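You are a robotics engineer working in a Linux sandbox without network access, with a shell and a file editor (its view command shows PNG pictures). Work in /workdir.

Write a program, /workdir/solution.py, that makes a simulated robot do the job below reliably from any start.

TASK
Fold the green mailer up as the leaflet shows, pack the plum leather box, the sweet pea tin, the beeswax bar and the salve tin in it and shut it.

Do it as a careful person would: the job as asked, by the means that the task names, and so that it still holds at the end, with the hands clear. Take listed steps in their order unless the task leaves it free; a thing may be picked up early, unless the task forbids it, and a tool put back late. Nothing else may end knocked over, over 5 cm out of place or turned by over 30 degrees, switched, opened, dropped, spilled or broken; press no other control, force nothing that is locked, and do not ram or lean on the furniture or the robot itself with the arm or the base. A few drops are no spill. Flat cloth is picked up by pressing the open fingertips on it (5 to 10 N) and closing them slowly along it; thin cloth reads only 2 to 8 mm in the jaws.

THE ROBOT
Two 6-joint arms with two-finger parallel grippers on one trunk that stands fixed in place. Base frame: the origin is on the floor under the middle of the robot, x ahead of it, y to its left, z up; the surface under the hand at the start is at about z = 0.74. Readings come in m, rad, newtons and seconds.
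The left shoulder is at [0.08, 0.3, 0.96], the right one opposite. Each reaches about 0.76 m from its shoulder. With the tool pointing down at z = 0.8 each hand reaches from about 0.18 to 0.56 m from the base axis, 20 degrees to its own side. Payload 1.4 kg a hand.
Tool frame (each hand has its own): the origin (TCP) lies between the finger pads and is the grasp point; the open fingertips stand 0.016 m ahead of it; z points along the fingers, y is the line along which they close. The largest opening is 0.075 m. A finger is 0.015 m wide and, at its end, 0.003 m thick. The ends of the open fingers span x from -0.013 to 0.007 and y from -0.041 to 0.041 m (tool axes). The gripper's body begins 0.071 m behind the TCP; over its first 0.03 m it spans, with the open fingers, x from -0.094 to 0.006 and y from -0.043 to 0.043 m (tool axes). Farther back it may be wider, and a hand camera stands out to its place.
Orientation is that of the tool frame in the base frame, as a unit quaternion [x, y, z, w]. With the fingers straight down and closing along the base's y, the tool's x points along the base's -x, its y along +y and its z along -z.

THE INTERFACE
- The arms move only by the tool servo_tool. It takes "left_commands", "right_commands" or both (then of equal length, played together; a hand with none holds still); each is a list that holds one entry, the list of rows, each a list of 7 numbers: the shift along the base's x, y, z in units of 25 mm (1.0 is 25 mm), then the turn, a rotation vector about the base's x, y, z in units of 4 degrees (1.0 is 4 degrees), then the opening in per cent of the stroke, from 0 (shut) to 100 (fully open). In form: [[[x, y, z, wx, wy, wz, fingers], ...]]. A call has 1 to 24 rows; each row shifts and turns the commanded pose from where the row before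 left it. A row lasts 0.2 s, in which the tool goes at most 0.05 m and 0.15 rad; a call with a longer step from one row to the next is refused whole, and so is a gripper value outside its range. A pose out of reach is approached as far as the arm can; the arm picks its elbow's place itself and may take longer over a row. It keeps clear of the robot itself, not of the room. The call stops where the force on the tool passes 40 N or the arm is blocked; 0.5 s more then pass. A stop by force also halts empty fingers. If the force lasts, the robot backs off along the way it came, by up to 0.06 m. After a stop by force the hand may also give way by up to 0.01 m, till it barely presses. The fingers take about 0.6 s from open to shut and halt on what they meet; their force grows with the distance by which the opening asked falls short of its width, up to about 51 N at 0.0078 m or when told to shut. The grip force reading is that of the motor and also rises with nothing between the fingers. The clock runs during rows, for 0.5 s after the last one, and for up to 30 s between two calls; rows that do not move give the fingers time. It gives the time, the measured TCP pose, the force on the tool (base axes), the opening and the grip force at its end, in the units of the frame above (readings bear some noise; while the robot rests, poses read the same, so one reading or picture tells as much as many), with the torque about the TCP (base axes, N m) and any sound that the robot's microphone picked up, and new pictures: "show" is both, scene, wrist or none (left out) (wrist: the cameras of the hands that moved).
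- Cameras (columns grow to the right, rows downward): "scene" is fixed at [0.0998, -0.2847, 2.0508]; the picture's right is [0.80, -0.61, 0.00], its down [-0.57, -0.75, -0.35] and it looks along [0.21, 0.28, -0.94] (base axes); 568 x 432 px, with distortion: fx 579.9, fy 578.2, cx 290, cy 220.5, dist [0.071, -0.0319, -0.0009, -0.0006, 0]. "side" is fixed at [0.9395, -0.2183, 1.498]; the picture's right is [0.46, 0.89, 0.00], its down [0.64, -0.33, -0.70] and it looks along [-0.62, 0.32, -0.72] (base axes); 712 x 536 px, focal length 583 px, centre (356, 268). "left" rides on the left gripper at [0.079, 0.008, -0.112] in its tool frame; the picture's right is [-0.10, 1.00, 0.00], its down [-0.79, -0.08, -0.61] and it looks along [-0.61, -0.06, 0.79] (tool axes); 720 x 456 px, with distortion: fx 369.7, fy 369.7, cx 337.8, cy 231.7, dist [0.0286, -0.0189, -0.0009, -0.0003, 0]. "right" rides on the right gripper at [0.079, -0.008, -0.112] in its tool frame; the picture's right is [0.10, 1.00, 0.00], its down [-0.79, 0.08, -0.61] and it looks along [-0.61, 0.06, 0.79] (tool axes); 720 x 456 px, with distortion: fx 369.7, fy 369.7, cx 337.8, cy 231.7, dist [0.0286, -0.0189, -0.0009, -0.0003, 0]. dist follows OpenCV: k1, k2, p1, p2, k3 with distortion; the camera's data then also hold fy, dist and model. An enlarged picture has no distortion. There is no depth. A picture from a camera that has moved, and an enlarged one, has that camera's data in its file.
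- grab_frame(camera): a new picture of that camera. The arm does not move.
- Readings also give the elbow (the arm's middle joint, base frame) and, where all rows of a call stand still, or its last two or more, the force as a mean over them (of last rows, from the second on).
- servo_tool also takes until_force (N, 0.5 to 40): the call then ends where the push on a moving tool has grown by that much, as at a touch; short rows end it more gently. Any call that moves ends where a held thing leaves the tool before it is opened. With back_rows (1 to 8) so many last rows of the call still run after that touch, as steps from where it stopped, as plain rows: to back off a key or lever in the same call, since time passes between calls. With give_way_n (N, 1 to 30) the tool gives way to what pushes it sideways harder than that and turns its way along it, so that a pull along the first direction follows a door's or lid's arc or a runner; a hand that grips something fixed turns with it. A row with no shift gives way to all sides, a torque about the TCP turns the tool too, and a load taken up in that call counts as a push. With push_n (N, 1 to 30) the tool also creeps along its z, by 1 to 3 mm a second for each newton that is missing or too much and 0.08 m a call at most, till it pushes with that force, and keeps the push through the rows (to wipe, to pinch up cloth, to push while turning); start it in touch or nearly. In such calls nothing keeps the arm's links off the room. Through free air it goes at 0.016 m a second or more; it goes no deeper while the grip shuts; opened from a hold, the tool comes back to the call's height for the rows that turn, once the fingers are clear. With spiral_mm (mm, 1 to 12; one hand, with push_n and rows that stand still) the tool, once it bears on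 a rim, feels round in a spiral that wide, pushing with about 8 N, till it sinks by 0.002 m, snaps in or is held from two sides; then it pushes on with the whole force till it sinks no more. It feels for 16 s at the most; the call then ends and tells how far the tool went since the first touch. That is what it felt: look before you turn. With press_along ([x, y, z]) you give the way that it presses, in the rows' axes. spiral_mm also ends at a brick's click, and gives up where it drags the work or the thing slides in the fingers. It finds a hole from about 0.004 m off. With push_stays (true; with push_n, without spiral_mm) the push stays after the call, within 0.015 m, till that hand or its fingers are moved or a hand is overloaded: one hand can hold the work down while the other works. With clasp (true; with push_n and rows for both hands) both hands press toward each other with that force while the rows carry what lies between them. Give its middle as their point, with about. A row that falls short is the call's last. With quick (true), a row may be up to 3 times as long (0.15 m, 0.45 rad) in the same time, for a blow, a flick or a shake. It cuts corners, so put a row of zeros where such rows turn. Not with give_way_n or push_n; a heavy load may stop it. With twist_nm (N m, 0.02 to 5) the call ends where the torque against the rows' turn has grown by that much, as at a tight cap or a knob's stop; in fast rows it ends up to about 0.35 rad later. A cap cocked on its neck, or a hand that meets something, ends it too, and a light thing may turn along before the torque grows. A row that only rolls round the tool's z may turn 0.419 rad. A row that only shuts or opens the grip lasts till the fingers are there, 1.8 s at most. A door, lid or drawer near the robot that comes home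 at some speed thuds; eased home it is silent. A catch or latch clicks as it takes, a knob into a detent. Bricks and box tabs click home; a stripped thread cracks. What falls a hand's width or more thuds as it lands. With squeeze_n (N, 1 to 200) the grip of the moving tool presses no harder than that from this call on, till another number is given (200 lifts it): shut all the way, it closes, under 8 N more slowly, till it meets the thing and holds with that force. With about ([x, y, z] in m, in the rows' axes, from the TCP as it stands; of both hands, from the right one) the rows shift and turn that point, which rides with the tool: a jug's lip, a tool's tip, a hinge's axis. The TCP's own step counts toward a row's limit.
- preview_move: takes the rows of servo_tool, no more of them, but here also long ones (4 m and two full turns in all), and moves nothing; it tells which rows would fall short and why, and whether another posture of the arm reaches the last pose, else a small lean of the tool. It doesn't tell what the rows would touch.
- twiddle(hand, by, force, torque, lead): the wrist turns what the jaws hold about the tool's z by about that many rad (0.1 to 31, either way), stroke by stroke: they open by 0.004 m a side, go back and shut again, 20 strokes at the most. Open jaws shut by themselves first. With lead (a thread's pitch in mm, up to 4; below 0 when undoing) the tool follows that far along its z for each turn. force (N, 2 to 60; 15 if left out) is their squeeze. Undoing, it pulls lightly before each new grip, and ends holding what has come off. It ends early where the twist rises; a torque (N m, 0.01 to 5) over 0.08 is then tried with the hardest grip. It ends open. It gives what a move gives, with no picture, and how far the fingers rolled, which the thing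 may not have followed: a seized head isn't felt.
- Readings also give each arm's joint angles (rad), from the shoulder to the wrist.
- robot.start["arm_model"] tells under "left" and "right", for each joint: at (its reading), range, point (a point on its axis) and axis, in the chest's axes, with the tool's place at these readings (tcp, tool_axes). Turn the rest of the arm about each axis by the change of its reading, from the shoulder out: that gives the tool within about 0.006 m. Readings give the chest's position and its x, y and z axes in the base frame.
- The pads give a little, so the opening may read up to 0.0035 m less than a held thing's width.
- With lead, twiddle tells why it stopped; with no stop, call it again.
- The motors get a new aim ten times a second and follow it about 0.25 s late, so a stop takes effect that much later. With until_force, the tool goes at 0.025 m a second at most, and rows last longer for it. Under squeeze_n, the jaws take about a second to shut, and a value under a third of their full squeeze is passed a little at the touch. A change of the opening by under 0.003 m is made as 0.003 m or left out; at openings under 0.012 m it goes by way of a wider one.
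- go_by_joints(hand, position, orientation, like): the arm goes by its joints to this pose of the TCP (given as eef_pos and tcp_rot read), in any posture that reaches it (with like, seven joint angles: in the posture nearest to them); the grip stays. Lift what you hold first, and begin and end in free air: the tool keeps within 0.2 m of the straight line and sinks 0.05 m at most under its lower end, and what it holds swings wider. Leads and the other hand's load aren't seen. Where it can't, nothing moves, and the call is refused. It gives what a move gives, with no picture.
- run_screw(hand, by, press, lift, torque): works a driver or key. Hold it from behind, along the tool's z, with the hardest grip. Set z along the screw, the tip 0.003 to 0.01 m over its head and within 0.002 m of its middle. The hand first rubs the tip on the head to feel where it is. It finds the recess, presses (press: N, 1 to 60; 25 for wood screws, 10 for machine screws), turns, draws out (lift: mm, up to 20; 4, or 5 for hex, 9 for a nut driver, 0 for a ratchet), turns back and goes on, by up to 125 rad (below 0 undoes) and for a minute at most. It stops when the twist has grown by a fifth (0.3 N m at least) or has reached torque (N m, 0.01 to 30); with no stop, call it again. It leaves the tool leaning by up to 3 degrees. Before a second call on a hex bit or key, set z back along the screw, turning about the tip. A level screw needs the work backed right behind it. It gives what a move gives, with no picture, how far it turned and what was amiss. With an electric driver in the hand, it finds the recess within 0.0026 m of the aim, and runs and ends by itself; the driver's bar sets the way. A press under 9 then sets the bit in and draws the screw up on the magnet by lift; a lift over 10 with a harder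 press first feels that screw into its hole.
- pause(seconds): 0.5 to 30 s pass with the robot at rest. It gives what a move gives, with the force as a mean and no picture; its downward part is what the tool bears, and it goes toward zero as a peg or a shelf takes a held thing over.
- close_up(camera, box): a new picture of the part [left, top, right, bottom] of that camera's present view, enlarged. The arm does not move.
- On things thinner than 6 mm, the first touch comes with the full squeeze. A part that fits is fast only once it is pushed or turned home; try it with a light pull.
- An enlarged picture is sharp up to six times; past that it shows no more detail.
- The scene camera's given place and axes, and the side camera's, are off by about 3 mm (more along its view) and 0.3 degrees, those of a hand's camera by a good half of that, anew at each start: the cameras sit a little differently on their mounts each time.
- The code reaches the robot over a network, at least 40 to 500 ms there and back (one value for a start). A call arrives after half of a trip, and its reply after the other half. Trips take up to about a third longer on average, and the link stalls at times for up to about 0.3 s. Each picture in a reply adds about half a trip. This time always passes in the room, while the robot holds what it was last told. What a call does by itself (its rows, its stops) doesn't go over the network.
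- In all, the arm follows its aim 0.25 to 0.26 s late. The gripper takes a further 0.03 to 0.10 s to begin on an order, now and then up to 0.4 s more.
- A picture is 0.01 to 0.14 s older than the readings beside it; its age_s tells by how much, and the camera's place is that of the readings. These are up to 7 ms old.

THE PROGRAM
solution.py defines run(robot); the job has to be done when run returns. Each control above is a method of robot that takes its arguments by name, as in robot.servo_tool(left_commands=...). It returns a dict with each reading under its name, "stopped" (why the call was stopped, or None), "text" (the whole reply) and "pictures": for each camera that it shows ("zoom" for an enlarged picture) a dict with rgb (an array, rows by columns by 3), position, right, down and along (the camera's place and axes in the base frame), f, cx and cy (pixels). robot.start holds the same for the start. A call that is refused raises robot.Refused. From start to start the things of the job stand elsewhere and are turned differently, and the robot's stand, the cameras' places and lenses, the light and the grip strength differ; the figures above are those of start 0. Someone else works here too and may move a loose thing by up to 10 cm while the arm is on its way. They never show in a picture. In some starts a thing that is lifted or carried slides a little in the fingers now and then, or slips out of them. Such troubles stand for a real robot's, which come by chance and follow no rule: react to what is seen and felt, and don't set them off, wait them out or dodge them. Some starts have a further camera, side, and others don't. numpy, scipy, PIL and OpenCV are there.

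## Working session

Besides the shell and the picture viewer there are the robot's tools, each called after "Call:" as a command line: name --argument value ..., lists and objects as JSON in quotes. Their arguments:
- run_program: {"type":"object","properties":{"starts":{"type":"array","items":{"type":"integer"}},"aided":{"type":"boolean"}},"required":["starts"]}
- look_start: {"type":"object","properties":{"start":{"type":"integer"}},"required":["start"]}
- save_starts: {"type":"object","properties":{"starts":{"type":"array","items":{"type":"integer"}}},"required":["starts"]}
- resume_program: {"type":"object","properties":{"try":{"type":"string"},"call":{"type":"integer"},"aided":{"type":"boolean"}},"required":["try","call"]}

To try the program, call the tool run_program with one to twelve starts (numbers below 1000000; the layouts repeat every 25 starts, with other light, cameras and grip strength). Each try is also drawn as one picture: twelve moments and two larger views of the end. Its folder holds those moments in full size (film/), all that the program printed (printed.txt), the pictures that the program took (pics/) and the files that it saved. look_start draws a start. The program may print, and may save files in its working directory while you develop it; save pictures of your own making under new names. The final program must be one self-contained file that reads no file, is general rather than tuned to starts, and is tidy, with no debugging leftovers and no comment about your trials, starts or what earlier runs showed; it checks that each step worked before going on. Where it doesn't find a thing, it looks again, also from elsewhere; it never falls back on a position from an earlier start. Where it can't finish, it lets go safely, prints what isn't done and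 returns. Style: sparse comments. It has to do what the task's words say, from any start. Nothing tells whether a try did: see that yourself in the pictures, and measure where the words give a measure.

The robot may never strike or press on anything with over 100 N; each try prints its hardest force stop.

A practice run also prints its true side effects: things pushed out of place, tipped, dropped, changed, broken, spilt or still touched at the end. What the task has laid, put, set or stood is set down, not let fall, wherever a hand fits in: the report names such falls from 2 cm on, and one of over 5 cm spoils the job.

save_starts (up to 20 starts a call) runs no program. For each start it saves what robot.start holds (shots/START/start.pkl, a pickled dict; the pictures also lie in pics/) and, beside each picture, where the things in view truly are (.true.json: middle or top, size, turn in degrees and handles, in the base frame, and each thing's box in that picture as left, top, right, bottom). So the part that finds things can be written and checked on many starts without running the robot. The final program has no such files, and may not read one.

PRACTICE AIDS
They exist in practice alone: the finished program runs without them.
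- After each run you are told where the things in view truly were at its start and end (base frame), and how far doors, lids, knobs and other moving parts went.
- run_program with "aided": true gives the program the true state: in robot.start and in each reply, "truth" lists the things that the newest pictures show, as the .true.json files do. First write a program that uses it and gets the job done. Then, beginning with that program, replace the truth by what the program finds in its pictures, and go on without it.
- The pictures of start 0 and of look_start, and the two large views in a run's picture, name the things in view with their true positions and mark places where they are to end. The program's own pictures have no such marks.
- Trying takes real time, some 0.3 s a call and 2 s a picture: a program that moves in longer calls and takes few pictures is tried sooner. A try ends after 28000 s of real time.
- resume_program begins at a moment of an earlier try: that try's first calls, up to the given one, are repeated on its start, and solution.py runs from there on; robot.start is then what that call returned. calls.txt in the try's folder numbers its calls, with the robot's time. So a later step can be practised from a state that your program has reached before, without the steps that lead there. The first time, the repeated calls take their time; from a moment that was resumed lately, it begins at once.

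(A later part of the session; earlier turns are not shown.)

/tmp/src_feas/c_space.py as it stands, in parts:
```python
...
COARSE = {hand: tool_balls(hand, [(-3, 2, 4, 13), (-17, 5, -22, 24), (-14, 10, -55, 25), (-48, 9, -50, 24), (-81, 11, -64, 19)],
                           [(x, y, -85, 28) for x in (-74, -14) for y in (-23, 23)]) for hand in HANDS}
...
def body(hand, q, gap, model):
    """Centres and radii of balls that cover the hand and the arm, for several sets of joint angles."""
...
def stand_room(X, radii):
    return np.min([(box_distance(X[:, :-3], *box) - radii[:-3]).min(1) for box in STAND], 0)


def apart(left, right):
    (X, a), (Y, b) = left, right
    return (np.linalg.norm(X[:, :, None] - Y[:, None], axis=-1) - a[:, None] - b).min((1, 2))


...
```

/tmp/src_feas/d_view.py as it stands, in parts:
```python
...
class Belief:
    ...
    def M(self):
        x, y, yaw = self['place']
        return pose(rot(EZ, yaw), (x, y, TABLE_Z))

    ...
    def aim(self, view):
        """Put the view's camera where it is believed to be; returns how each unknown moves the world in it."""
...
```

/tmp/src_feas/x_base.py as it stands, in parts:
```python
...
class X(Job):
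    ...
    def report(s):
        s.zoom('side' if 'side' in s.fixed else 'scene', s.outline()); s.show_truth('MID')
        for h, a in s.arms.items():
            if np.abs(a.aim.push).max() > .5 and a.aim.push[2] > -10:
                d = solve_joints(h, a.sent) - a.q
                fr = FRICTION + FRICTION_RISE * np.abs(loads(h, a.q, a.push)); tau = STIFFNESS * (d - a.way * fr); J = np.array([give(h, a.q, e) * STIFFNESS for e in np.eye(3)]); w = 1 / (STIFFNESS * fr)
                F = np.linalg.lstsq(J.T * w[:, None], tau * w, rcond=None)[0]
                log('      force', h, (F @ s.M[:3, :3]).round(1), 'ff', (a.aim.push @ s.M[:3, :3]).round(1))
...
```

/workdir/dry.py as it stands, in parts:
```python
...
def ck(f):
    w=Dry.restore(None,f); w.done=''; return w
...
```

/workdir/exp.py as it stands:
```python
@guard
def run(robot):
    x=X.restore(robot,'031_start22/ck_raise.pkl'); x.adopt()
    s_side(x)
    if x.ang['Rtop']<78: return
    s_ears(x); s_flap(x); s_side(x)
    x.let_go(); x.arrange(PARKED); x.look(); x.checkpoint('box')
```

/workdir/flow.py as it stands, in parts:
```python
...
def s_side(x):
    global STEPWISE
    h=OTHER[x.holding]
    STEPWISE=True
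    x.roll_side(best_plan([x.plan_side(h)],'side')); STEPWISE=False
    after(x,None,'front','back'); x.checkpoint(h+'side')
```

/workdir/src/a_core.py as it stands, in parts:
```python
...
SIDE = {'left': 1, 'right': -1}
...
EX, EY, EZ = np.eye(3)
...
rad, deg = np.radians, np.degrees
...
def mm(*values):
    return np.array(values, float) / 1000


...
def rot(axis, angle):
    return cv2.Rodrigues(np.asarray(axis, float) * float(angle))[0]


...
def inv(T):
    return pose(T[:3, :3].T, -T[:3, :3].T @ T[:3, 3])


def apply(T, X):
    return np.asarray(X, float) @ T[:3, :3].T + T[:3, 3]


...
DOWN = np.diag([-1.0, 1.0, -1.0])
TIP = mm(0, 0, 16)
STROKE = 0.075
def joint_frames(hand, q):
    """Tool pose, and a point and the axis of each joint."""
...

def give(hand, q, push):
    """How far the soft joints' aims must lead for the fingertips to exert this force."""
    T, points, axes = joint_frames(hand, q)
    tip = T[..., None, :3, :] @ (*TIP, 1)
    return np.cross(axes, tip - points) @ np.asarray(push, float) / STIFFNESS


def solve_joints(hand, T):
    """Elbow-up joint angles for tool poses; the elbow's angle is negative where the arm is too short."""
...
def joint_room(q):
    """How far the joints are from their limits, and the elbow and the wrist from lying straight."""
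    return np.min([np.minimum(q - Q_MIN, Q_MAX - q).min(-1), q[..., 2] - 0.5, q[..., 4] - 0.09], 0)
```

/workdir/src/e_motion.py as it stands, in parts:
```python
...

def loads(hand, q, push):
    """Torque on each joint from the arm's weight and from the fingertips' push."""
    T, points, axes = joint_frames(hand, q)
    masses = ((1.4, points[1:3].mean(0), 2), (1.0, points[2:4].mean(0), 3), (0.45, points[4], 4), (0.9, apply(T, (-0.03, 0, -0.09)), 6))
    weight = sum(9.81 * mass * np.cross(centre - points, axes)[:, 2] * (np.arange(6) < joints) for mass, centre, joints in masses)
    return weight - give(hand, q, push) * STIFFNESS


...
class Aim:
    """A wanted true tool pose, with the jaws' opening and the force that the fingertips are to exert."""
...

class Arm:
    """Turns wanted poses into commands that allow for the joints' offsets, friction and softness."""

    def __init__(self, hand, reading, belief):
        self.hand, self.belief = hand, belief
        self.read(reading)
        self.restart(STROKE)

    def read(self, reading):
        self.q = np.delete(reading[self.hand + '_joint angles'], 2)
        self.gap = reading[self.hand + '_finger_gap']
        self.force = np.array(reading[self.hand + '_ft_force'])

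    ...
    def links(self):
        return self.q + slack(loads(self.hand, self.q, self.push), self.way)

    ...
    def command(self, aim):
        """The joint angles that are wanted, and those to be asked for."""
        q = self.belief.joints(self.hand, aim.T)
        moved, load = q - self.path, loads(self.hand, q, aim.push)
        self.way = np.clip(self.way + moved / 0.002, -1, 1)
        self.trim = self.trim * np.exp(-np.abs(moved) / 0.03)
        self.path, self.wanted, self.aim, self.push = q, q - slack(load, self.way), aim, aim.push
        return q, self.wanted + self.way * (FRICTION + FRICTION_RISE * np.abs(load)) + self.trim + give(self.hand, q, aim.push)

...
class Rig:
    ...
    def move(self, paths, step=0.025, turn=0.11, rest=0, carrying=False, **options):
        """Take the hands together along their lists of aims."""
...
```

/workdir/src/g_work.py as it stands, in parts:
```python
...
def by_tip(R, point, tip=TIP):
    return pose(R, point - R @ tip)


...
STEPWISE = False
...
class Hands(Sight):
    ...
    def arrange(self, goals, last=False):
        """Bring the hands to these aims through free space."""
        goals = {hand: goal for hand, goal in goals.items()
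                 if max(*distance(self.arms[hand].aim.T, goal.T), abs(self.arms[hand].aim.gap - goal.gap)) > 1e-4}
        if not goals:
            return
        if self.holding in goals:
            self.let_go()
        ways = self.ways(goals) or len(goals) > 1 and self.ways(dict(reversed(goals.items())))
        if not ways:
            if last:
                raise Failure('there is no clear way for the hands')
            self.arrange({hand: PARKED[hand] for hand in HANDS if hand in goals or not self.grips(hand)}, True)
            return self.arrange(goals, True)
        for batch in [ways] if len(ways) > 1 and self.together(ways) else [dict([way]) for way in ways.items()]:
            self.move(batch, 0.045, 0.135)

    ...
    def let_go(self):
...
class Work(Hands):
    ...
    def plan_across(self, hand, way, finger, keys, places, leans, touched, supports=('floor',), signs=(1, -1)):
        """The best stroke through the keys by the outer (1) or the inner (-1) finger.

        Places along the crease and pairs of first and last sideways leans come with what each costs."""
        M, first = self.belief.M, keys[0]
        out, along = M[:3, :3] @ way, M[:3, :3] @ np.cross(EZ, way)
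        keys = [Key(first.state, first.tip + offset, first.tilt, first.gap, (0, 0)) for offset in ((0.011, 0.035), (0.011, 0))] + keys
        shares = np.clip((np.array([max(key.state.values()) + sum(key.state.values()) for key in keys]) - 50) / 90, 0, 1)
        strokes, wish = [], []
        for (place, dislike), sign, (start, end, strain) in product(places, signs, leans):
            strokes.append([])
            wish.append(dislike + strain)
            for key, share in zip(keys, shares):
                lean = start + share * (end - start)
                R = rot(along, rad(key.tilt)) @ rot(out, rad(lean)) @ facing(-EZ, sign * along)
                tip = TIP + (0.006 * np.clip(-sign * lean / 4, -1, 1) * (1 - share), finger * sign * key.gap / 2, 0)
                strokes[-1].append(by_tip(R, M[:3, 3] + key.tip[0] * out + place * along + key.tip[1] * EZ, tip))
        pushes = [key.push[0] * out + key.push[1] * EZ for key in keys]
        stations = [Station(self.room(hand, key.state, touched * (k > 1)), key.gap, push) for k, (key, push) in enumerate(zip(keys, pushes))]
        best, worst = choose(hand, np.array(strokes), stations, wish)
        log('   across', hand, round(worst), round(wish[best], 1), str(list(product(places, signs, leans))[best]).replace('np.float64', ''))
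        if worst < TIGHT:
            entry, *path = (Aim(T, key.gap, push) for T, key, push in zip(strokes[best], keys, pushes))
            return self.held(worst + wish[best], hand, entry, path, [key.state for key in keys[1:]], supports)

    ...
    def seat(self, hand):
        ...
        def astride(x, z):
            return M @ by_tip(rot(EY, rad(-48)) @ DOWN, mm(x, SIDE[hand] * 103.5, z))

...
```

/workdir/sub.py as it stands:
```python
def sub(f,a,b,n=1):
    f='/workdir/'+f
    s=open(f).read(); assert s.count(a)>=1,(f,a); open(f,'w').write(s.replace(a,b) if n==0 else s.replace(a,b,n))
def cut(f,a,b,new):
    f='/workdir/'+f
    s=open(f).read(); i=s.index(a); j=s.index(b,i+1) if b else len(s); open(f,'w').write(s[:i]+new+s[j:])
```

```bash
cd /workdir; cat dry.py mk.sh; cat src/d_view.py
```

```text
"""kinematic dry run of flow.py steps"""
import sys,glob,pickle,json,time,io
from util import load,truth,Image
for _f in sorted(glob.glob('/workdir/src/[a-w]_*.py')): exec(compile(open(_f).read(),_f,'exec'))
exec(compile(open('/workdir/src/x_base.py').read().replace("open('log.txt', 'w')","sys.stdout"),'x_base','exec'))
exec(compile(open('/workdir/flow.py').read(),'flow.py','exec'))
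_d=open('/workdir/dev.py').read(); exec(_d[_d.index('def true_M'):])
VERB=[0]
def log(*a):
    if VERB[0]: print(*a)
class Fake:
    def __init__(s,st): s.start=pickle.load(open(f'/workdir/shots/{st}/start.pkl','rb'))
class Dry(X):
    def move(s,paths,step=.025,turn=.11,rest=0,**k):
        P={h:spread(s.arms[h].aim,p,step,turn) for h,p in paths.items()}
        s.t+=.2*(np.ceil(max(l for l,_ in P.values()))+rest+1)+.8
        for h,(l,at) in P.items():
            a=s.arms[h]; a.aim=at(1); a.path=s.belief.joints(h,a.aim.T); a.push=a.aim.push; a.q=a.wanted=a.path-slack(loads(h,a.path,a.push),a.way); a.sent=joint_frames(h,a.q)[0]; a.gap=a.aim.gap or (.06 if k.get('squeeze_n')==SQUEEZE else .003)
    def look(s,cameras=None,folds=()):
        s.t+=.4; return {n:np.array([50.,50.]) for n in PANELS}
    def report(s): pass
    def settle(s,*a,**k): pass
    def checkpoint(s,n): log('CK',n,round(s.t)); s.done=n
def mk(st=None,P=None,**ang):
    w=Dry(Fake(16 if st is None else st)); M=true_M(st) if P is None else pose(rot(EZ,rad(P[2])),(P[0],P[1],.74))
    w.belief.set('place',(*M[:2,3],heading(M)),.001); w.done=''
    if st is not None:
        M0=true_M(st)
        w.fixtures=[(M0@pose(rot(EY,rad(27)),(0.335,0,0))@pose(p=(0.1,0,0.1)),mm(100,500,260)),(M0@pose(p=(0.1,-0.65,0)),mm(400,200,150))]
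        for n,t in truth(st).items():
            if n in ITEM_NAMES: w.things[n]=pose(rot(EZ,rad(t['yaw'])),t['centre']),np.array(t['size'])/2
    w.move({h:[PARKED[h]] for h in HANDS}); put(w,**ang); return w
def put(w,**ang):
    for k,v in ang.items(): w.belief.set(LONG.get(k,k),rad(v),.01)
def ck(f):
    w=Dry.restore(None,f); w.done=''; return w
def pic(w,views=((180,50),(-90,25),(-35,30)),hands=None,state=None,size=.7,text=''):
    H=hands or [(h,a.aim.T,a.aim.gap) for h,a in w.arms.items()]
    return [draw(w.belief.poses(state),H,w.M[:3,3]+.08*EZ,az=az+deg(heading(w.M)),el=el,size=size,boxes=list(w.things.values()),text=text) for az,el in views]
def attempt(w,*fs):
    try:
        for f in fs: f(w)
        return 'ok'
    except Failure as e: return f'FAIL after {w.done}: {e}'
#!/bin/bash
cd /workdir; cat src/[a-w]_*.py src/x_base.py $@ > solution.py; python3 -m py_compile solution.py


CHEST = pose(p=(0, 0, 0.96))
CORNERS = np.array([[a, b, c] for a in (-1, 1) for b in (-1, 1) for c in (-1, 1)])


class View:
    """A picture with its camera, and its pixels sorted by colour."""

    def __init__(self, camera, picture, arm=None):
        axes = np.c_[picture['right'], picture['down'], picture['along']]
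        self.camera, self.T = camera, pose(Rot.from_matrix(axes).as_matrix(), picture['position'])
        self.mount, self.q = (inv(joint_frames(camera, arm.q)[0]) @ self.T, arm.links) if arm else (self.T, None)
        self.f = np.array([picture['f'], picture.get('fy') or picture['f']])
        self.c = np.array([picture['cx'], picture['cy']]) - 0.5
        self.dist = np.zeros(5) if picture.get('dist') is None else np.array(picture['dist'], float)
        self.rgb = cv2.GaussianBlur(np.asarray(picture['rgb'], np.float32), (0, 0), 0.7)
        self.shape = self.rgb.shape[:2]
        r, g, b = cv2.split(self.rgb)
        self.tint = g - np.maximum(r, b)
        self.green = self.tint / (self.rgb.max(-1) + 12)
        self.hidden = np.zeros(self.shape, np.uint8)

    def pixels(self, X):
        """Pixels of points given in the camera's frame."""
        z = np.maximum(X[..., 2], 0.004)
        x, y = X[..., 0] / z, X[..., 1] / z
        k1, k2, p1, p2, k3 = self.dist
        r2 = np.minimum(x * x + y * y, 1.8)
        g = 1 + r2 * (k1 + r2 * (k2 + r2 * k3))
        xy = np.stack([x * g + p1 * 2 * x * y + p2 * (r2 + 2 * x * x), y * g + p1 * (r2 + 2 * y * y) + p2 * 2 * x * y], -1)
        return xy * self.f + self.c

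    def project(self, X):
        return self.pixels(apply(inv(self.T), X))

    def depth(self, X):
        return (X - self.T[:3, 3]) @ self.T[:3, 2]

    def sample(self, image, uv, outside=0):
        flat = np.ascontiguousarray(uv, np.float32).reshape(-1, 2)
        padded = np.resize(flat, (max(1, -(-len(flat) // 1000)), 1000, 2))
        got = cv2.remap(image, padded, None, cv2.INTER_LINEAR, borderMode=cv2.BORDER_CONSTANT, borderValue=outside)
        return got.reshape((-1,) + image.shape[2:])[:len(flat)].reshape(uv.shape[:-1] + image.shape[2:])

    def shows(self, uv):
        return self.sample(self.hidden, uv, 1) == 0

    def hide(self, balls, boxes):
        self.hidden[:] = 0
        if self.camera in HANDS:
            self.hidden[int(0.775 * self.shape[0]):] = 1
        for X, radii in balls:
            for uv, z, r in zip(self.project(X), self.depth(X), radii):
                if z > r + 0.03 and np.abs(uv).max() < 3000:
                    cv2.circle(self.hidden, tuple(np.round(uv).astype(int)), int(self.f[0] * (1.15 * r + 0.003) / z), 1, -1)
        for T, half in boxes:
            X = apply(T, CORNERS * half)
            if self.depth(X).min() > 0.03:
                cv2.fillConvexPoly(self.hidden, cv2.convexHull(np.clip(self.project(X), -9e3, 9e3).astype(np.int32)), 1)
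        self.greenness = cv2.resize(np.clip(self.green / 0.04 - 1, -1, 1) * (self.hidden == 0), None, fx=0.5, fy=0.5, interpolation=cv2.INTER_AREA)

    def cover(self, poses):
        """The green less the other colours within the panels' outlines, in square metres at one metre."""
        inside = np.zeros(self.greenness.shape, np.uint8)
        for name, T in poses.items():
            X = apply(inv(self.T) @ T, PANELS[name].corners)
            X = X[X[:, 2] > 0.03]
            if len(X) > 2:
                corners = np.clip(self.pixels(X) - 0.5, -4e3, 4e3) * 8
                cv2.fillConvexPoly(inside, cv2.convexHull(corners.astype(np.int32)), 1, shift=4)
        return self.greenness[inside > 0].sum() * 4 / self.f.prod()

    def edges(self, poses, names):
        """For each panel: the points where its face should be seen to end, and the way out in the picture."""
        eye, found = self.T[:3, 3], []
        for name in names:
            panel, T = PANELS[name], poses[name]
            spots = panel.spots + CARD * EZ * (apply(inv(T), eye)[2] > 0)
            X, out = apply(T, spots), panel.normals @ T[:3, :3].T
            sight = eye - X
            sight /= np.linalg.norm(sight, axis=1)[:, None]
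            uv, scale = self.project(X), self.f[0] / np.maximum(self.depth(X), 0.01)
            along = np.cross(T[:3, 2], out)
            t = self.project(X + 0.001 * along) - uv
            n = np.c_[t[:, 1], -t[:, 0]] / (np.linalg.norm(t, axis=1)[:, None] + 1e-9)
            n *= np.where(((self.project(X + 0.001 * out) - uv) * n).sum(1) < 0, -1, 1)[:, None]
            ok = (self.depth(X) > 0.04) & self.shows(uv) & (np.abs(sight @ T[:3, 2]) * scale > 70)
            across = np.cross(along, sight)
            across *= (np.sign((across * out).sum(1)) / (np.linalg.norm(across, axis=1) + 1e-9))[:, None]
            rim = np.abs((across @ T[:3, 2])) * CARD * scale * ((sight * out).sum(1) > 0) * panel.cut
            found.append((name, spots[ok], X[ok], uv[ok], n[ok], across[ok] / scale[ok, None], rim[ok]))
        edges = []
        for name, spots, X, uv, n, pixel, rim in found:
            if len(X):
                front = first_hit(eye, np.r_[X - 2 * pixel, X + 2.5 * pixel], poses, name).reshape(2, -1)
                ok = (front.min(0) > 0.998) & ((rim > 1.3) | (front[1] == np.inf))
                edges.append((name, spots[ok], uv[ok], n[ok]))
        return edges

    def green_ends(self, uv, n, reach):
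        """How far along n the nearest end of the green lies; nan where there is none within reach."""
        most = int(reach.max())
        offsets = np.arange(-most - 3, most + 4)
        line = uv[:, None] + offsets[:, None] * n[:, None]
        green, tint, clear = self.sample(self.green, line), self.sample(self.tint, line), self.shows(line)
        drop = tint[:, 2:-4] - tint[:, 4:-2]
        before, after = np.maximum(green[:, :-6], green[:, 1:-5]), np.minimum(green[:, 4:-2], green[:, 5:-1])
        good = (before > 0.06) & (after < 0.45 * before) & clear[:, :-6] & clear[:, 6:] & (drop > 3)
        good[:, 1:-1] &= (drop[:, 1:-1] >= drop[:, :-2]) & (drop[:, 1:-1] > drop[:, 2:])
        good[:, [0, -1]] = False
        good &= np.abs(offsets[3:-3]) <= reach[:, None]
        k = np.clip(np.where(good, np.abs(offsets[3:-3]), 1e3).argmin(1), 1, 2 * most - 1)
        a, b, c = (drop[np.arange(len(k)), k + d] for d in (-1, 0, 1))
        return np.where(good.any(1), offsets[k + 3] + 0.5 * (a - c) / np.minimum(a - 2 * b + c, -1e-6), np.nan)


def twists(axes, points):
    return np.c_[axes, np.cross(points, axes)]


def slides(axes):
    return np.c_[np.zeros((len(axes), 3)), axes]


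def nudge(T, d):
    return T @ pose(rot(d[3:], 1), d[:3])


class Belief:
    """What is known of the joints' offsets, the cameras' places, the mailer's place and its fold angles."""

    def __init__(self):
        def mount(shift, turn):
            return [shift / 1000] * 3 + [rad(turn)] * 3

        parts = {'place': [0.015, 0.015, rad(3)], 'scene': mount(5, 0.3), 'side': mount(5, 0.3), 'trunk': mm(5, 3, 3, 3, 5, 25)}
        for hand in HANDS:
            parts.update({hand + ' joints': mm(20, 8, 10, 32, 30, 50), hand: mount(1.7, 0.2), hand + ' play': mount(0.6, 0.14)})
        parts.update({name: [rad(0.1)] for name in FOLDS})
        ends = np.cumsum([len(part) for part in parts.values()])
        self.at = {name: slice(end - len(part), end) for (name, part), end in zip(parts.items(), ends)}
        self.first = np.concatenate(list(parts.values()))
        self.x, self.P = np.zeros(ends[-1]), np.diag(self.first ** 2)
        self['trunk'][:] = mm(0, 1, -3, 0, -24, 0)
        for hand in HANDS:
            self[hand + ' joints'][:] = mm(0, 10, -6, 0, 0, 0)

    def __getitem__(self, name):
        return self.x[self.at[name]]

    def set(self, name, value, sigma):
        at = self.at[name]
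        self.x[at], self.P[at], self.P[:, at] = value, 0, 0
        self.P[at, at] = np.diag(np.broadcast_to(np.square(sigma), at.stop - at.start))

    def loosen(self, name, sigma):
        at = self.at[name]
        self.P[at, at] += np.diag(np.broadcast_to(np.square(sigma), at.stop - at.start))

    def doubt(self, name):
        return np.sqrt(np.diag(self.P)[self.at[name]])

    @property
    def M(self):
        x, y, yaw = self['place']
        return pose(rot(EZ, yaw), (x, y, TABLE_Z))

    @property
    def angles(self):
        return {name: float(deg(self[name][0])) for name in FOLDS}

    def poses(self, changes=None):
        return panel_poses(self.M, {**self.angles, **(changes or {})})

    @property
    def trunk(self):
        return nudge(CHEST, self['trunk']) @ inv(CHEST)

    def tool(self, hand, q):
        return self.trunk @ joint_frames(hand, q + self[hand + ' joints'])[0]

    def joints(self, hand, T):
        return solve_joints(hand, inv(self.trunk) @ T) - self[hand + ' joints']

    def aim(self, view):
        """Put the view's camera where it is believed to be; returns how each unknown moves the world in it."""
        camera, moves = view.camera, np.zeros((len(self.x), 6))
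        if camera in HANDS:
            T, points, axes = joint_frames(camera, view.q + self[camera + ' joints'])
            view.T = nudge(self.trunk @ T @ view.mount, self[camera] + self[camera + ' play'])
            moves[self.at[camera + ' joints']] = -twists(axes @ self.trunk[:3, :3].T, apply(self.trunk, points))
            moves[self.at['trunk']] = -np.r_[slides(np.eye(3)), twists(np.eye(3), CHEST[:3, 3])]
        else:
            view.T = nudge(view.mount, self[camera])
        axes = view.T[:3, :3].T
        for name in (camera, camera + ' play'):
            if name in self.at:
                moves[self.at[name]] = -np.r_[slides(axes), twists(axes, view.T[:3, 3])]
        moves[self.at['place']] = np.r_[slides([EX, EY]), twists([EZ], self.M[:3, 3])]
        return moves

    def rows(self, view, moves, poses, name, spots, n):
        X = apply(poses[name], spots)
        uv = view.project(X)
        slope = np.stack([((view.project(X + 1e-4 * e) - uv) * n).sum(1) / 1e-4 for e in np.eye(3)], 1)
        moves = moves.copy()
        for fold in PANELS[name].chain:
            T = poses[fold]
            moves[self.at[fold]] = twists([T[:3, :3] @ PANELS[fold].axis], apply(T, PANELS[fold].point))
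        return np.c_[np.cross(X, slope), slope] @ moves.T, np.hypot(0.6, 0.0004 * np.linalg.norm(slope, axis=1))

    def fit(self, views, schedule=(1, 0.7, 0.5, 0.3, 0.17, 0.08, 0, 0)):
        """Fit all unknowns to the card's edges; returns for each panel how many were expected and found."""
        for hand in HANDS:
            self.set(hand + ' play', 0, self.first[self.at[hand + ' play']])
        prior, root = self.x.copy(), np.linalg.cholesky(self.P + 1e-14 * np.eye(len(self.x)))
        H, u = np.eye(len(prior)), np.zeros(len(prior))
        for share in schedule:
            poses, parts, tally = self.poses(), [], {name: np.zeros(2) for name in PANELS}
            for view in views:
                moves = self.aim(view)
                for name, spots, uv, n in view.edges(poses, PANELS):
                    if len(spots):
                        J, noise = self.rows(view, moves, poses, name, spots, n)
                        J = J @ root
                        reach = np.clip(2.5 * share * np.linalg.norm(J, axis=1), 2 + 2 * noise, 55)
                        off = view.green_ends(uv, n, reach)
                        ok = np.isfinite(off)
                        tally[name] += len(ok), (np.abs(off[ok]) < 2.5 * noise[ok]).sum()
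                        parts.append((J[ok], off[ok], np.maximum(noise, reach / 5)[ok]))
            if not parts:
                break
            J, off, scale = (np.concatenate(part) for part in zip(*parts))
            step = np.zeros(len(u))
            for _ in range(6):
                w = 0.25 / (scale ** 2 + (off - J @ step) ** 2)
                H = J.T @ (w[:, None] * J) + np.eye(len(u))
                step = np.linalg.solve(H, J.T @ (w * off) - u)
            u += step
            self.x = prior + root @ u
        self.P = root @ np.linalg.solve(H, root.T)
        for view in views:
            self.aim(view)
        return tally

    def probes(self, view):
        """Points that should look green (+1) and points round them that should not (-1), in the mailer's frame."""
        poses = self.poses()
        inner = [apply(poses[name], (panel.spots - 0.008 * panel.normals)[::4]) for name, panel in PANELS.items() if 'top' not in name]
        outer = [apply(poses[name], (panel.spots + 0.012 * panel.normals)[::3]) for name, panel in PANELS.items()]
        inner, outer = np.concatenate(inner), np.concatenate(outer)
        outer = outer[first_hit(view.T[:3, 3], outer, poses) == np.inf]
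        weights = np.r_[np.full(len(inner), 1 / len(inner)), np.full(len(outer), -1 / max(len(outer), 1))]
        return apply(inv(self.M), np.r_[inner, outer]), weights

    def search(self, views, span, turn):
        """Move the mailer to where its shape covers the green best; returns how well, from -1 to 1."""
        for step in (0.016, 0.004):
            shifts = np.arange(-span, span + 1e-6, step)
            shifts = np.stack(np.meshgrid(shifts, shifts, [0]), -1).reshape(-1, 1, 3)
            turns = steps(-turn, turn, 5 * step)
            score, seen = np.zeros((2, len(turns), len(shifts)))
            for view in views:
                X, weights = self.probes(view)
                for k, angle in enumerate(turns):
                    uv = view.project(apply(self.M @ pose(rot(EZ, angle)), X) + shifts)
                    score[k] += view.sample(view.greenness, uv / 2) @ weights
                    seen[k] += view.shows(uv) @ np.abs(weights)
            k, best = np.unravel_index((score / np.sqrt(seen + 0.3)).argmax(), score.shape)
            self.x[self.at['place']] += (*shifts[best, 0, :2], turns[k])
            span, turn = step, 5 * step
        self.set('place', self['place'].copy(), (0.005, 0.005, 0.025))
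        return score[k, best] / (seen[k, best] + 0.1)

    def support(self, views, changes):
        """How well the pictures bear these fold angles out, by outline and by edges."""
        names = [name for name, panel in PANELS.items() if set(changes) & set(panel.chain)]
        poses, score = self.poses(changes), 0
        for view in views:
            score += view.cover(poses) * max(view.depth(self.M[:3, 3]), 0.15) ** 2 / 3e-5
            edges = view.edges(poses, names)
            if sum(len(edge[1]) for edge in edges):
                X = np.concatenate([apply(poses[name], spots) for name, spots, _, _ in edges])
                uv, n = (np.concatenate([edge[k] for edge in edges]) for k in (2, 3))
                reach = 2 + 0.0025 * view.f[0] / view.depth(X)
                off = np.nan_to_num(view.green_ends(uv, n, reach), nan=99)
                score += (np.maximum(1 - (off / reach) ** 2, 0) - 0.3).sum()
        return score

    def scan(self, views, fold):
        """Set a fold to the angle that the pictures bear out best."""
        now, doubt = deg(self[fold][0]), max(deg(self.doubt(fold)[0]), 2)

        def best(angles):
            return max(angles, key=lambda angle: self.support(views, {fold: angle}) - 2.5 * np.log1p(((angle - now) / doubt) ** 2 / 2))

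        rough = best([now, *steps(max(now - 70, -30), min(now + 50, 130), 4)])
        self.set(fold, rad(best(rough + np.arange(-3, 4))), rad(min(doubt, 3)))

    def refit(self, views, folds=()):
        """Fit, with a search for these folds' angles and for whatever is not seen where it should be."""
        for name in FOLDS:
            self.loosen(name, rad(np.clip(abs(self.angles[name]) / 8, 0.3, 2)))
        self.loosen('place', (0.001, 0.001, 0.005))
        for fold in folds:
            self.scan(views, fold)
        for span in (0.016, 0.128, None):
            x, P = self.x.copy(), self.P.copy()
            tally = self.fit(views)
            lost = [name for name in FOLDS if poor(sum(tally[other] for other in FOLDS if name in PANELS[other].chain))]
            astray = poor(sum(count for name, count in tally.items() if abs(sum(self.angles[fold] for fold in PANELS[name].chain)) < 4))
            if not span or len(views) < 2 or not astray and (span > 0.1 or not lost):
                return tally
            self.x, self.P = x, P
            for view in views:
                self.aim(view)
            if astray:
                self.search(views, span, 4 * span)
            for fold in lost:
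                self.scan(views, fold)


def poor(count):
    return count[1] < 0.55 * count[0] - 2
```

```bash
cd /workdir; cat sub.py; python3 - <<'E'
from sub import *
sub('src/a_core.py','''def give(hand, q, push):
    """How far the soft joints' aims must lead for the fingertips to exert this force."""
    T, points, axes = joint_frames(hand, q)
    tip = T[..., None, :3, :] @ (*TIP, 1)''','''def give(hand, q, push, contact=TIP):
    """How far the soft joints' aims must lead for this point of the tool to exert this force."""
    T, points, axes = joint_frames(hand, q)
    tip = T[..., None, :3, :] @ (*contact, 1)''')
sub('src/a_core.py','TIP = mm(0, 0, 16)','TIP, PALM = mm(0, 0, 16), mm(6, 0, -71)')
sub('src/e_motion.py','def loads(hand, q, push):','def loads(hand, q, push, contact=TIP):')
sub('src/e_motion.py','weight - give(hand, q, push) *','weight - give(hand, q, push, contact) *')
sub('src/e_motion.py','class Arm:\n    """Turns wanted poses into commands that allow for the joints\' offsets, friction and softness."""\n','class Arm:\n    """Turns wanted poses into commands that allow for the joints\' offsets, friction and softness."""\n\n    contact = TIP\n')
sub('src/e_motion.py','loads(self.hand, self.q, self.push)','loads(self.hand, self.q, self.push, self.contact)')
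sub('src/e_motion.py','loads(self.hand, q, aim.push)','loads(self.hand, q, aim.push, self.contact)')
sub('src/e_motion.py','give(self.hand, q, aim.push)','give(self.hand, q, aim.push, self.contact)')
E
cat > t9.py <<'E'
from dry import *
w=ck('031_start22/ck_raise.pkl'); M=w.M
L=w.arms['left']; 
bl=body('left',solve_joints('left',L.sent),0,COARSE)
print('left sent',apply(inv(M),L.sent[:3,3])*1000)
for x in (20,35):
  for lean,side in ((48,0),(48,8),(55,0)):
    T=M@by_tip(rot(EY,rad(-lean))@rot(EX,rad(side))@DOWN,mm(x,-103.5,22))
    q=solve_joints('right',T)
    for c in (TIP,PALM):
        out=[]
        for f in (0,12,22,30,38):
            ql=q+give('right',q,-f*EZ,c); b=body('right',ql,.014,COARSE)
            out.append((round(apart(bl,b)[0]*1000),round(stand_room(*b)[0]*1000),round(joint_room(ql),2)))
        print(x,lean,side,c[2],str(out).replace('np.float64',''))
E
python3 t9.py
```

```text
def sub(f,a,b,n=1):
    f='/workdir/'+f
    s=open(f).read(); assert s.count(a)>=1,(f,a); open(f,'w').write(s.replace(a,b) if n==0 else s.replace(a,b,n))
def cut(f,a,b,new):
    f='/workdir/'+f
    s=open(f).read(); i=s.index(a); j=s.index(b,i+1) if b else len(s); open(f,'w').write(s[:i]+new+s[j:])
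left sent [-88.509  92.913  24.922]
20 48 0 0.016 [(37, 59, (0.62)), (49, 16, (0.59)), (64, -10, (0.56)), (72, -18, (0.53)), (83, -30, (0.51))]
20 48 0 -0.071 [(37, 59, (0.62)), (44, 30, (0.59)), (57, 9, (0.57)), (63, -1, (0.55)), (69, -4, (0.53))]
20 48 8 0.016 [(67, 60, (0.54)), (77, 13, (0.5)), (92, -11, (0.47)), (100, -21, (0.44)), (112, -37, (0.41))]
20 48 8 -0.071 [(67, 60, (0.54)), (72, 29, (0.51)), (83, 6, (0.48)), (91, -3, (0.46)), (97, -7, (0.44))]
20 55 0 0.016 [(45, 60, (0.54)), (60, 25, (0.5)), (63, 12, (0.48)), (74, 2, (0.45)), (88, -10, (0.43))]
20 55 0 -0.071 [(45, 60, (0.54)), (55, 36, (0.51)), (60, 23, (0.49)), (63, 19, (0.47)), (70, 14, (0.45))]
35 48 0 0.016 [(35, 74, (0.67)), (46, 29, (0.63)), (63, -5, (0.6)), (72, -16, (0.58)), (83, -28, (0.55))]
35 48 0 -0.071 [(35, 74, (0.67)), (41, 44, (0.64)), (55, 21, (0.62)), (63, 6, (0.6)), (69, -1, (0.58))]
35 48 8 0.016 [(65, 75, (0.59)), (74, 26, (0.55)), (91, -9, (0.51)), (100, -19, (0.49)), (112, -35, (0.46))]
35 48 8 -0.071 [(65, 75, (0.59)), (70, 43, (0.56)), (81, 18, (0.53)), (90, 2, (0.51)), (96, -4, (0.49))]
35 55 0 0.016 [(41, 74, (0.58)), (56, 35, (0.55)), (66, 14, (0.52)), (74, 5, (0.49)), (88, -9, (0.47))]
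35 55 0 -0.071 [(41, 74, (0.58)), (50, 48, (0.56)), (61, 30, (0.53)), (66, 22, (0.51)), (70, 18, (0.5))]
```

```bash
cd /workdir; python3 - <<'E'
from sub import *
cut('src/g_work.py',"            return M @ by_tip(rot(EY, rad(-48))","        self.let_go()\n        self.holding, self.depth = hand, 0.085",'''            return M @ by_tip(rot(EY, rad(-55)) @ DOWN, mm(x, SIDE[hand] * 103.5, z))

        self.move({hand: [Aim(astride(35, 38), 0.013)]}, 0.008, 0.07)
        self.report()
        self.arms[hand].contact = PALM
        for f in (4, 14, 22, 28):
            self.move({hand: [Aim(astride(35, 28), 0.013, -f * EZ)]}, 0.005, rest=1)
            self.report()
        self.move({hand: [Aim(astride(35, 28), 0, -28 * EZ)]}, rest=3, squeeze_n=10)
        self.report()
        self.move({hand: [Aim(astride(35, 28), 0, -28 * EZ)]}, rest=3, squeeze_n=30)
        self.report()
        self.move({hand: [Aim(astride(35, 28), 0.04, -2 * EZ)]}, rest=1, squeeze_n=200)
        self.report()
        self.arms[hand].contact = TIP
        self.move({hand: [Aim(astride(35, 38), 0.04)]}, rest=1)
        self.report()
        self.move({hand: [Aim(astride(35, 38), 0)]}, rest=3, squeeze_n=30)
''')
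sub('flow.py',"""    STEPWISE=True
    x.roll_side""","""    STEPWISE=x.stepwise
    x.roll_side""")
E
./mk.sh flow.py exp.py
```

```text
(no output)
```

Call:
resume_program --try "031_start22" --call 154 --aided true

```text
start 22: the program ran to its end; ended at 352 s after 33 calls; force stops 0; side effects: gift box right side is still touched; gift box right inner is still touched; picture: runs/034_start22/film.png
truly, at the start (base frame, m): green mailer middle [0.38, -0.007, 0.741], turned -89.0 degrees; plum leather box middle [0.399, -0.413, 0.749], turned -32.0 degrees; green mailer inside top [0.384, -0.007, 0.743], turned -89.0 degrees; sweet pea tin middle [0.583, 0.227, 0.748], turned -30.0 degrees; beeswax bar middle [0.361, 0.309, 0.748], turned 30.0 degrees; salve tin middle [0.517, -0.389, 0.749], turned -178.0 degrees; green mailer left front ear middle [0.278, 0.126, 0.741], turned to -0.0 degrees (shut 90.0, open 0.0); green mailer right inner wall middle [0.385, -0.224, 0.741], turned to 0.0 degrees (shut 90.0, open 0.0); green mailer right wall top middle [0.384, -0.187, 0.741], turned to 0.0 degrees (shut 90.0, open 0.0); green mailer left outer wall middle [0.377, 0.135, 0.741], turned to 0.0 degrees (shut 90.0, open 0.0); green mailer right outer wall middle [0.383, -0.15, 0.741], turned to 0.0 degrees (shut 90.0, open 0.0); green mailer right front ear middle [0.284, -0.144, 0.741], turned to -0.0 degrees (shut 90.0, open 0.0); green mailer left wall top middle [0.376, 0.173, 0.741], turned to 0.0 degrees (shut 90.0, open 0.0); green mailer left inner wall middle [0.375, 0.21, 0.741], turned to 0.0 degrees (shut 90.0, open 0.0); green mailer front wall middle [0.28, -0.009, 0.741], turned to 0.0 degrees (shut 90.0, open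 0.0); green mailer right back ear middle [0.482, -0.14, 0.741], turned to 0.0 degrees (shut 90.0, open 0.0)
truly, at the end (base frame, m): green mailer middle [0.399, -0.006, 0.741], turned -90.0 degrees; plum leather box middle [0.399, -0.413, 0.749], turned -32.0 degrees; green mailer inside top [0.403, -0.006, 0.743], turned -90.0 degrees; sweet pea tin middle [0.583, 0.227, 0.748], turned -30.0 degrees; beeswax bar middle [0.361, 0.309, 0.748], turned 30.0 degrees; salve tin middle [0.517, -0.389, 0.749], turned -178.0 degrees; green mailer right inner wall middle [0.398, -0.108, 0.779], turned to 119.4 degrees (shut 90.0, open 0.0); green mailer right outer wall middle [0.398, -0.114, 0.776], turned to 90.4 degrees (shut 90.0, open 0.0); green mailer right wall top middle [0.398, -0.111, 0.811], turned to 60.2 degrees (shut 90.0, open 0.0); green mailer right front ear middle [0.36, -0.11, 0.775], turned to 90.0 degrees (shut 90.0, open 0.0); green mailer right back ear middle [0.438, -0.111, 0.777], turned to 90.0 degrees (shut 90.0, open 0.0); green mailer front wall middle [0.331, -0.005, 0.775], turned to 87.9 degrees (shut 90.0, open 0.0); green mailer right lid wing middle [0.478, -0.129, 0.875], turned to 1.2 degrees (shut 90.0, open 0.0); green mailer left front ear middle [0.333, 0.13, 0.774], turned to 1.1 degrees (shut 90.0, open 0.0); green mailer back wall middle [0.469, -0.006, 0.775], turned to 83.6 degrees (shut 90.0, open 0.0); green mailer lid middle [0.479, -0.006, 0.874], turned to 0.7 degrees (shut 90.0, open 0.0)
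truly, parts that move: green mailer left front ear turns from 90 (shut) to 0 (open) degrees: -0 at the start, -0 to 1.2 on the way, 1.1 at the end; green mailer right inner wall turns from 90 (shut) to 0 (open) degrees: 0 at the start, 0 to 122 on the way, 119.4 at the end; green mailer right wall top turns from 90 (shut) to 0 (open) degrees: 0 at the start, 0 to 71.6 on the way, 60.2 at the end; green mailer left outer wall turns from 90 (shut) to 0 (open) degrees: 0 at the start, 0 to 0.5 on the way, 0.3 at the end; green mailer right outer wall turns from 90 (shut) to 0 (open) degrees: 0 at the start, 0 to 90.4 on the way, 90.4 at the end; green mailer right front ear turns from 90 (shut) to 0 (open) degrees: -0 at the start, -0 to 90.8 on the way, 90 at the end; green mailer left wall top turns from 90 (shut) to 0 (open) degrees: 0 at the start, 0 to 0.2 on the way, 0.2 at the end; green mailer left inner wall turns from 90 (shut) to 0 (open) degrees: 0 at the start, -0.2 to 0 on the way, -0.2 at the end
```

```bash
cd /workdir; cat runs/034_start22/log.txt | cut -c1-260
```

```text
   across right 0 0.4 (((0.008), 0), -1, (24, 24, 0.4444444444444444))
155 302s r [13, -274, 60] e[-1, 1, -3] F[0, -2, 1] g52  
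   LOOK [98, 92] 156 302s dM [0.4, -0.3] -0.2  Lbe:-10 Lfe:1 Rbe:78? Rfe:82? Router:14 Rtop:18 Rwing:1? back:83 front:90 lid:1?
157 305s r [13, -274, 34] e[0, 1, -1] F[0, -1, 2] g52  
158 306s r [13, -274, 27] e[-1, 1, -1] F[0, 0, 3] g52  
159 313s r [16, -99, 57] e[7, 3, 28] F[-8, -6, 22] g19  
160 316s r [44, -94, 59] e[8, 9, 20] F[-7, -2, 14] g15  
   MID 161 316s dM [15.2, 7.1] 4.8  Lbe:-10 Lfe:1 Rbe:91(78) Rfe:90(82) Rinner:114(0) Router:90(14) Rtop:43(18) Rwing:1 back:81 front:88(90) lid:1?
162 319s r [50, -93, 55] e[14, 10, 26] F[-7, -3, 14] g14  
   MID 163 319s dM [17.1, 8.2] 4.8  Lbe:-10? Lfe:1 Rbe:90(78) Rfe:90(82) Rinner:122(0) Router:90(14) Rtop:56(18) Rwing:1 back:82 front:88(90) lid:1?
      force right [ 10.1   1.9 -16.6] ff [ 0.  0. -4.]
164 321s r [45, -93, 41] e[9, 10, 12] F[0, 0, 3] g13 stopped in row 1 (right hand): the held thing left the tool; the commanded pose is now the 
165 323s r [43, -95, 38] e[7, 8, 9] F[1, 0, 13] g13  
   MID 166 323s dM [17.1, 8.2] 4.8  Lbe:-10? Lfe:1 Rbe:90(78) Rfe:90(82) Rinner:118(0) Router:90(14) Rtop:57(18) Rwing:1 back:83 front:88(90) lid:1?
167 325s r [43, -96, 39] e[8, 8, 10] F[-2, 2, 22] g13  
   MID 168 325s dM [17.1, 8.2] 3.8  Lbe:-10? Lfe:1 Rbe:90(78) Rfe:90(82) Rinner:113(0) Router:90(14) Rtop:62(18) Rwing:1 back:83 front:88(90) lid:1?
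169 327s r [43, -97, 36] e[7, 6, 7] F[1, 2, 27] g13  
   MID 170 327s dM [17.1, 8.2] 4.8  Lbe:-10? Lfe:1 Rbe:90(78) Rfe:90(82) Rinner:110(0) Router:90(14) Rtop:66(18) Rwing:1 back:83 front:88(90) lid:1?
171 330s r [42, -97, 36] e[7, 6, 7] F[0, 0, 28] g10  
   MID 172 330s dM [17.1, 8.2] 3.8  Lbe:-10? Lfe:1 Rbe:90(78) Rfe:90(82) Rinner:109(0) Router:90(14) Rtop:71(18) Rwing:1 back:84 front:88(90) lid:1?
173 333s r [43, -98, 35] e[7, 5, 6] F[0, 2, 27] g10  
   MID 174 333s dM [17.2, 7.2] 3.8  Lbe:-10? Lfe:1 Rbe:90(78) Rfe:90(82) Rinner:108(0) Router:90(14) Rtop:72(18) Rwing:1 back:84 front:88(90) lid:1?
175 336s r [40, -86, 34] e[5, 17, 6] F[1, 4, 4] g40  
   MID 176 336s dM [17.2, 7.2] 3.8  Lbe:-10? Lfe:1 Rbe:90(78) Rfe:90(82) Rinner:109(0) Router:90(14) Rtop:70(18) Rwing:1 back:84 front:88(90) lid:1?
      force right [ 2.1 -1.8 -5.7] ff [ 0.  0. -2.]
177 338s r [36, -95, 43] e[0, 9, 5] F[1, 3, -3] g40  
   MID 178 338s dM [16.2, 5.2] 2.8  Lbe:-10? Lfe:1 Rbe:89(78) Rfe:89(82) Rinner:93(0) Router:88(14) Rtop:53(18) Rwing:1 back:84 front:88(90) lid:1?
179 342s r [34, -101, 41] e[-1, 3, 3] F[1, 2, 0] g8  
180 344s l [-52, 67, 48] e[15, 2, 7] F[0, 0, -8] g2  
181 345s l [-43, 54, 66] e[24, -10, 24] F[0, 2, -2] g26  
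182 347s l [-34, 56, 111] e[32, -20, 26] F[0, 0, -3] g26  
183 349s r [34, -102, 44] e[-1, 2, 6] F[-2, 0, 15] g8  
   LOOK [706, 603] 187 349s dM [2.1, 1.3] 0.5  Lbe:-10? Lfe:1 Rbe:90(79) Rfe:90 Rinner:119(90) Router:90 Rtop:60(90) Rwing:1 back:84 front:88 lid:1
CHECKPOINT rightside 187 t=348.8 00:53:07 cpu 3
END 00:53:07 cpu 3
```

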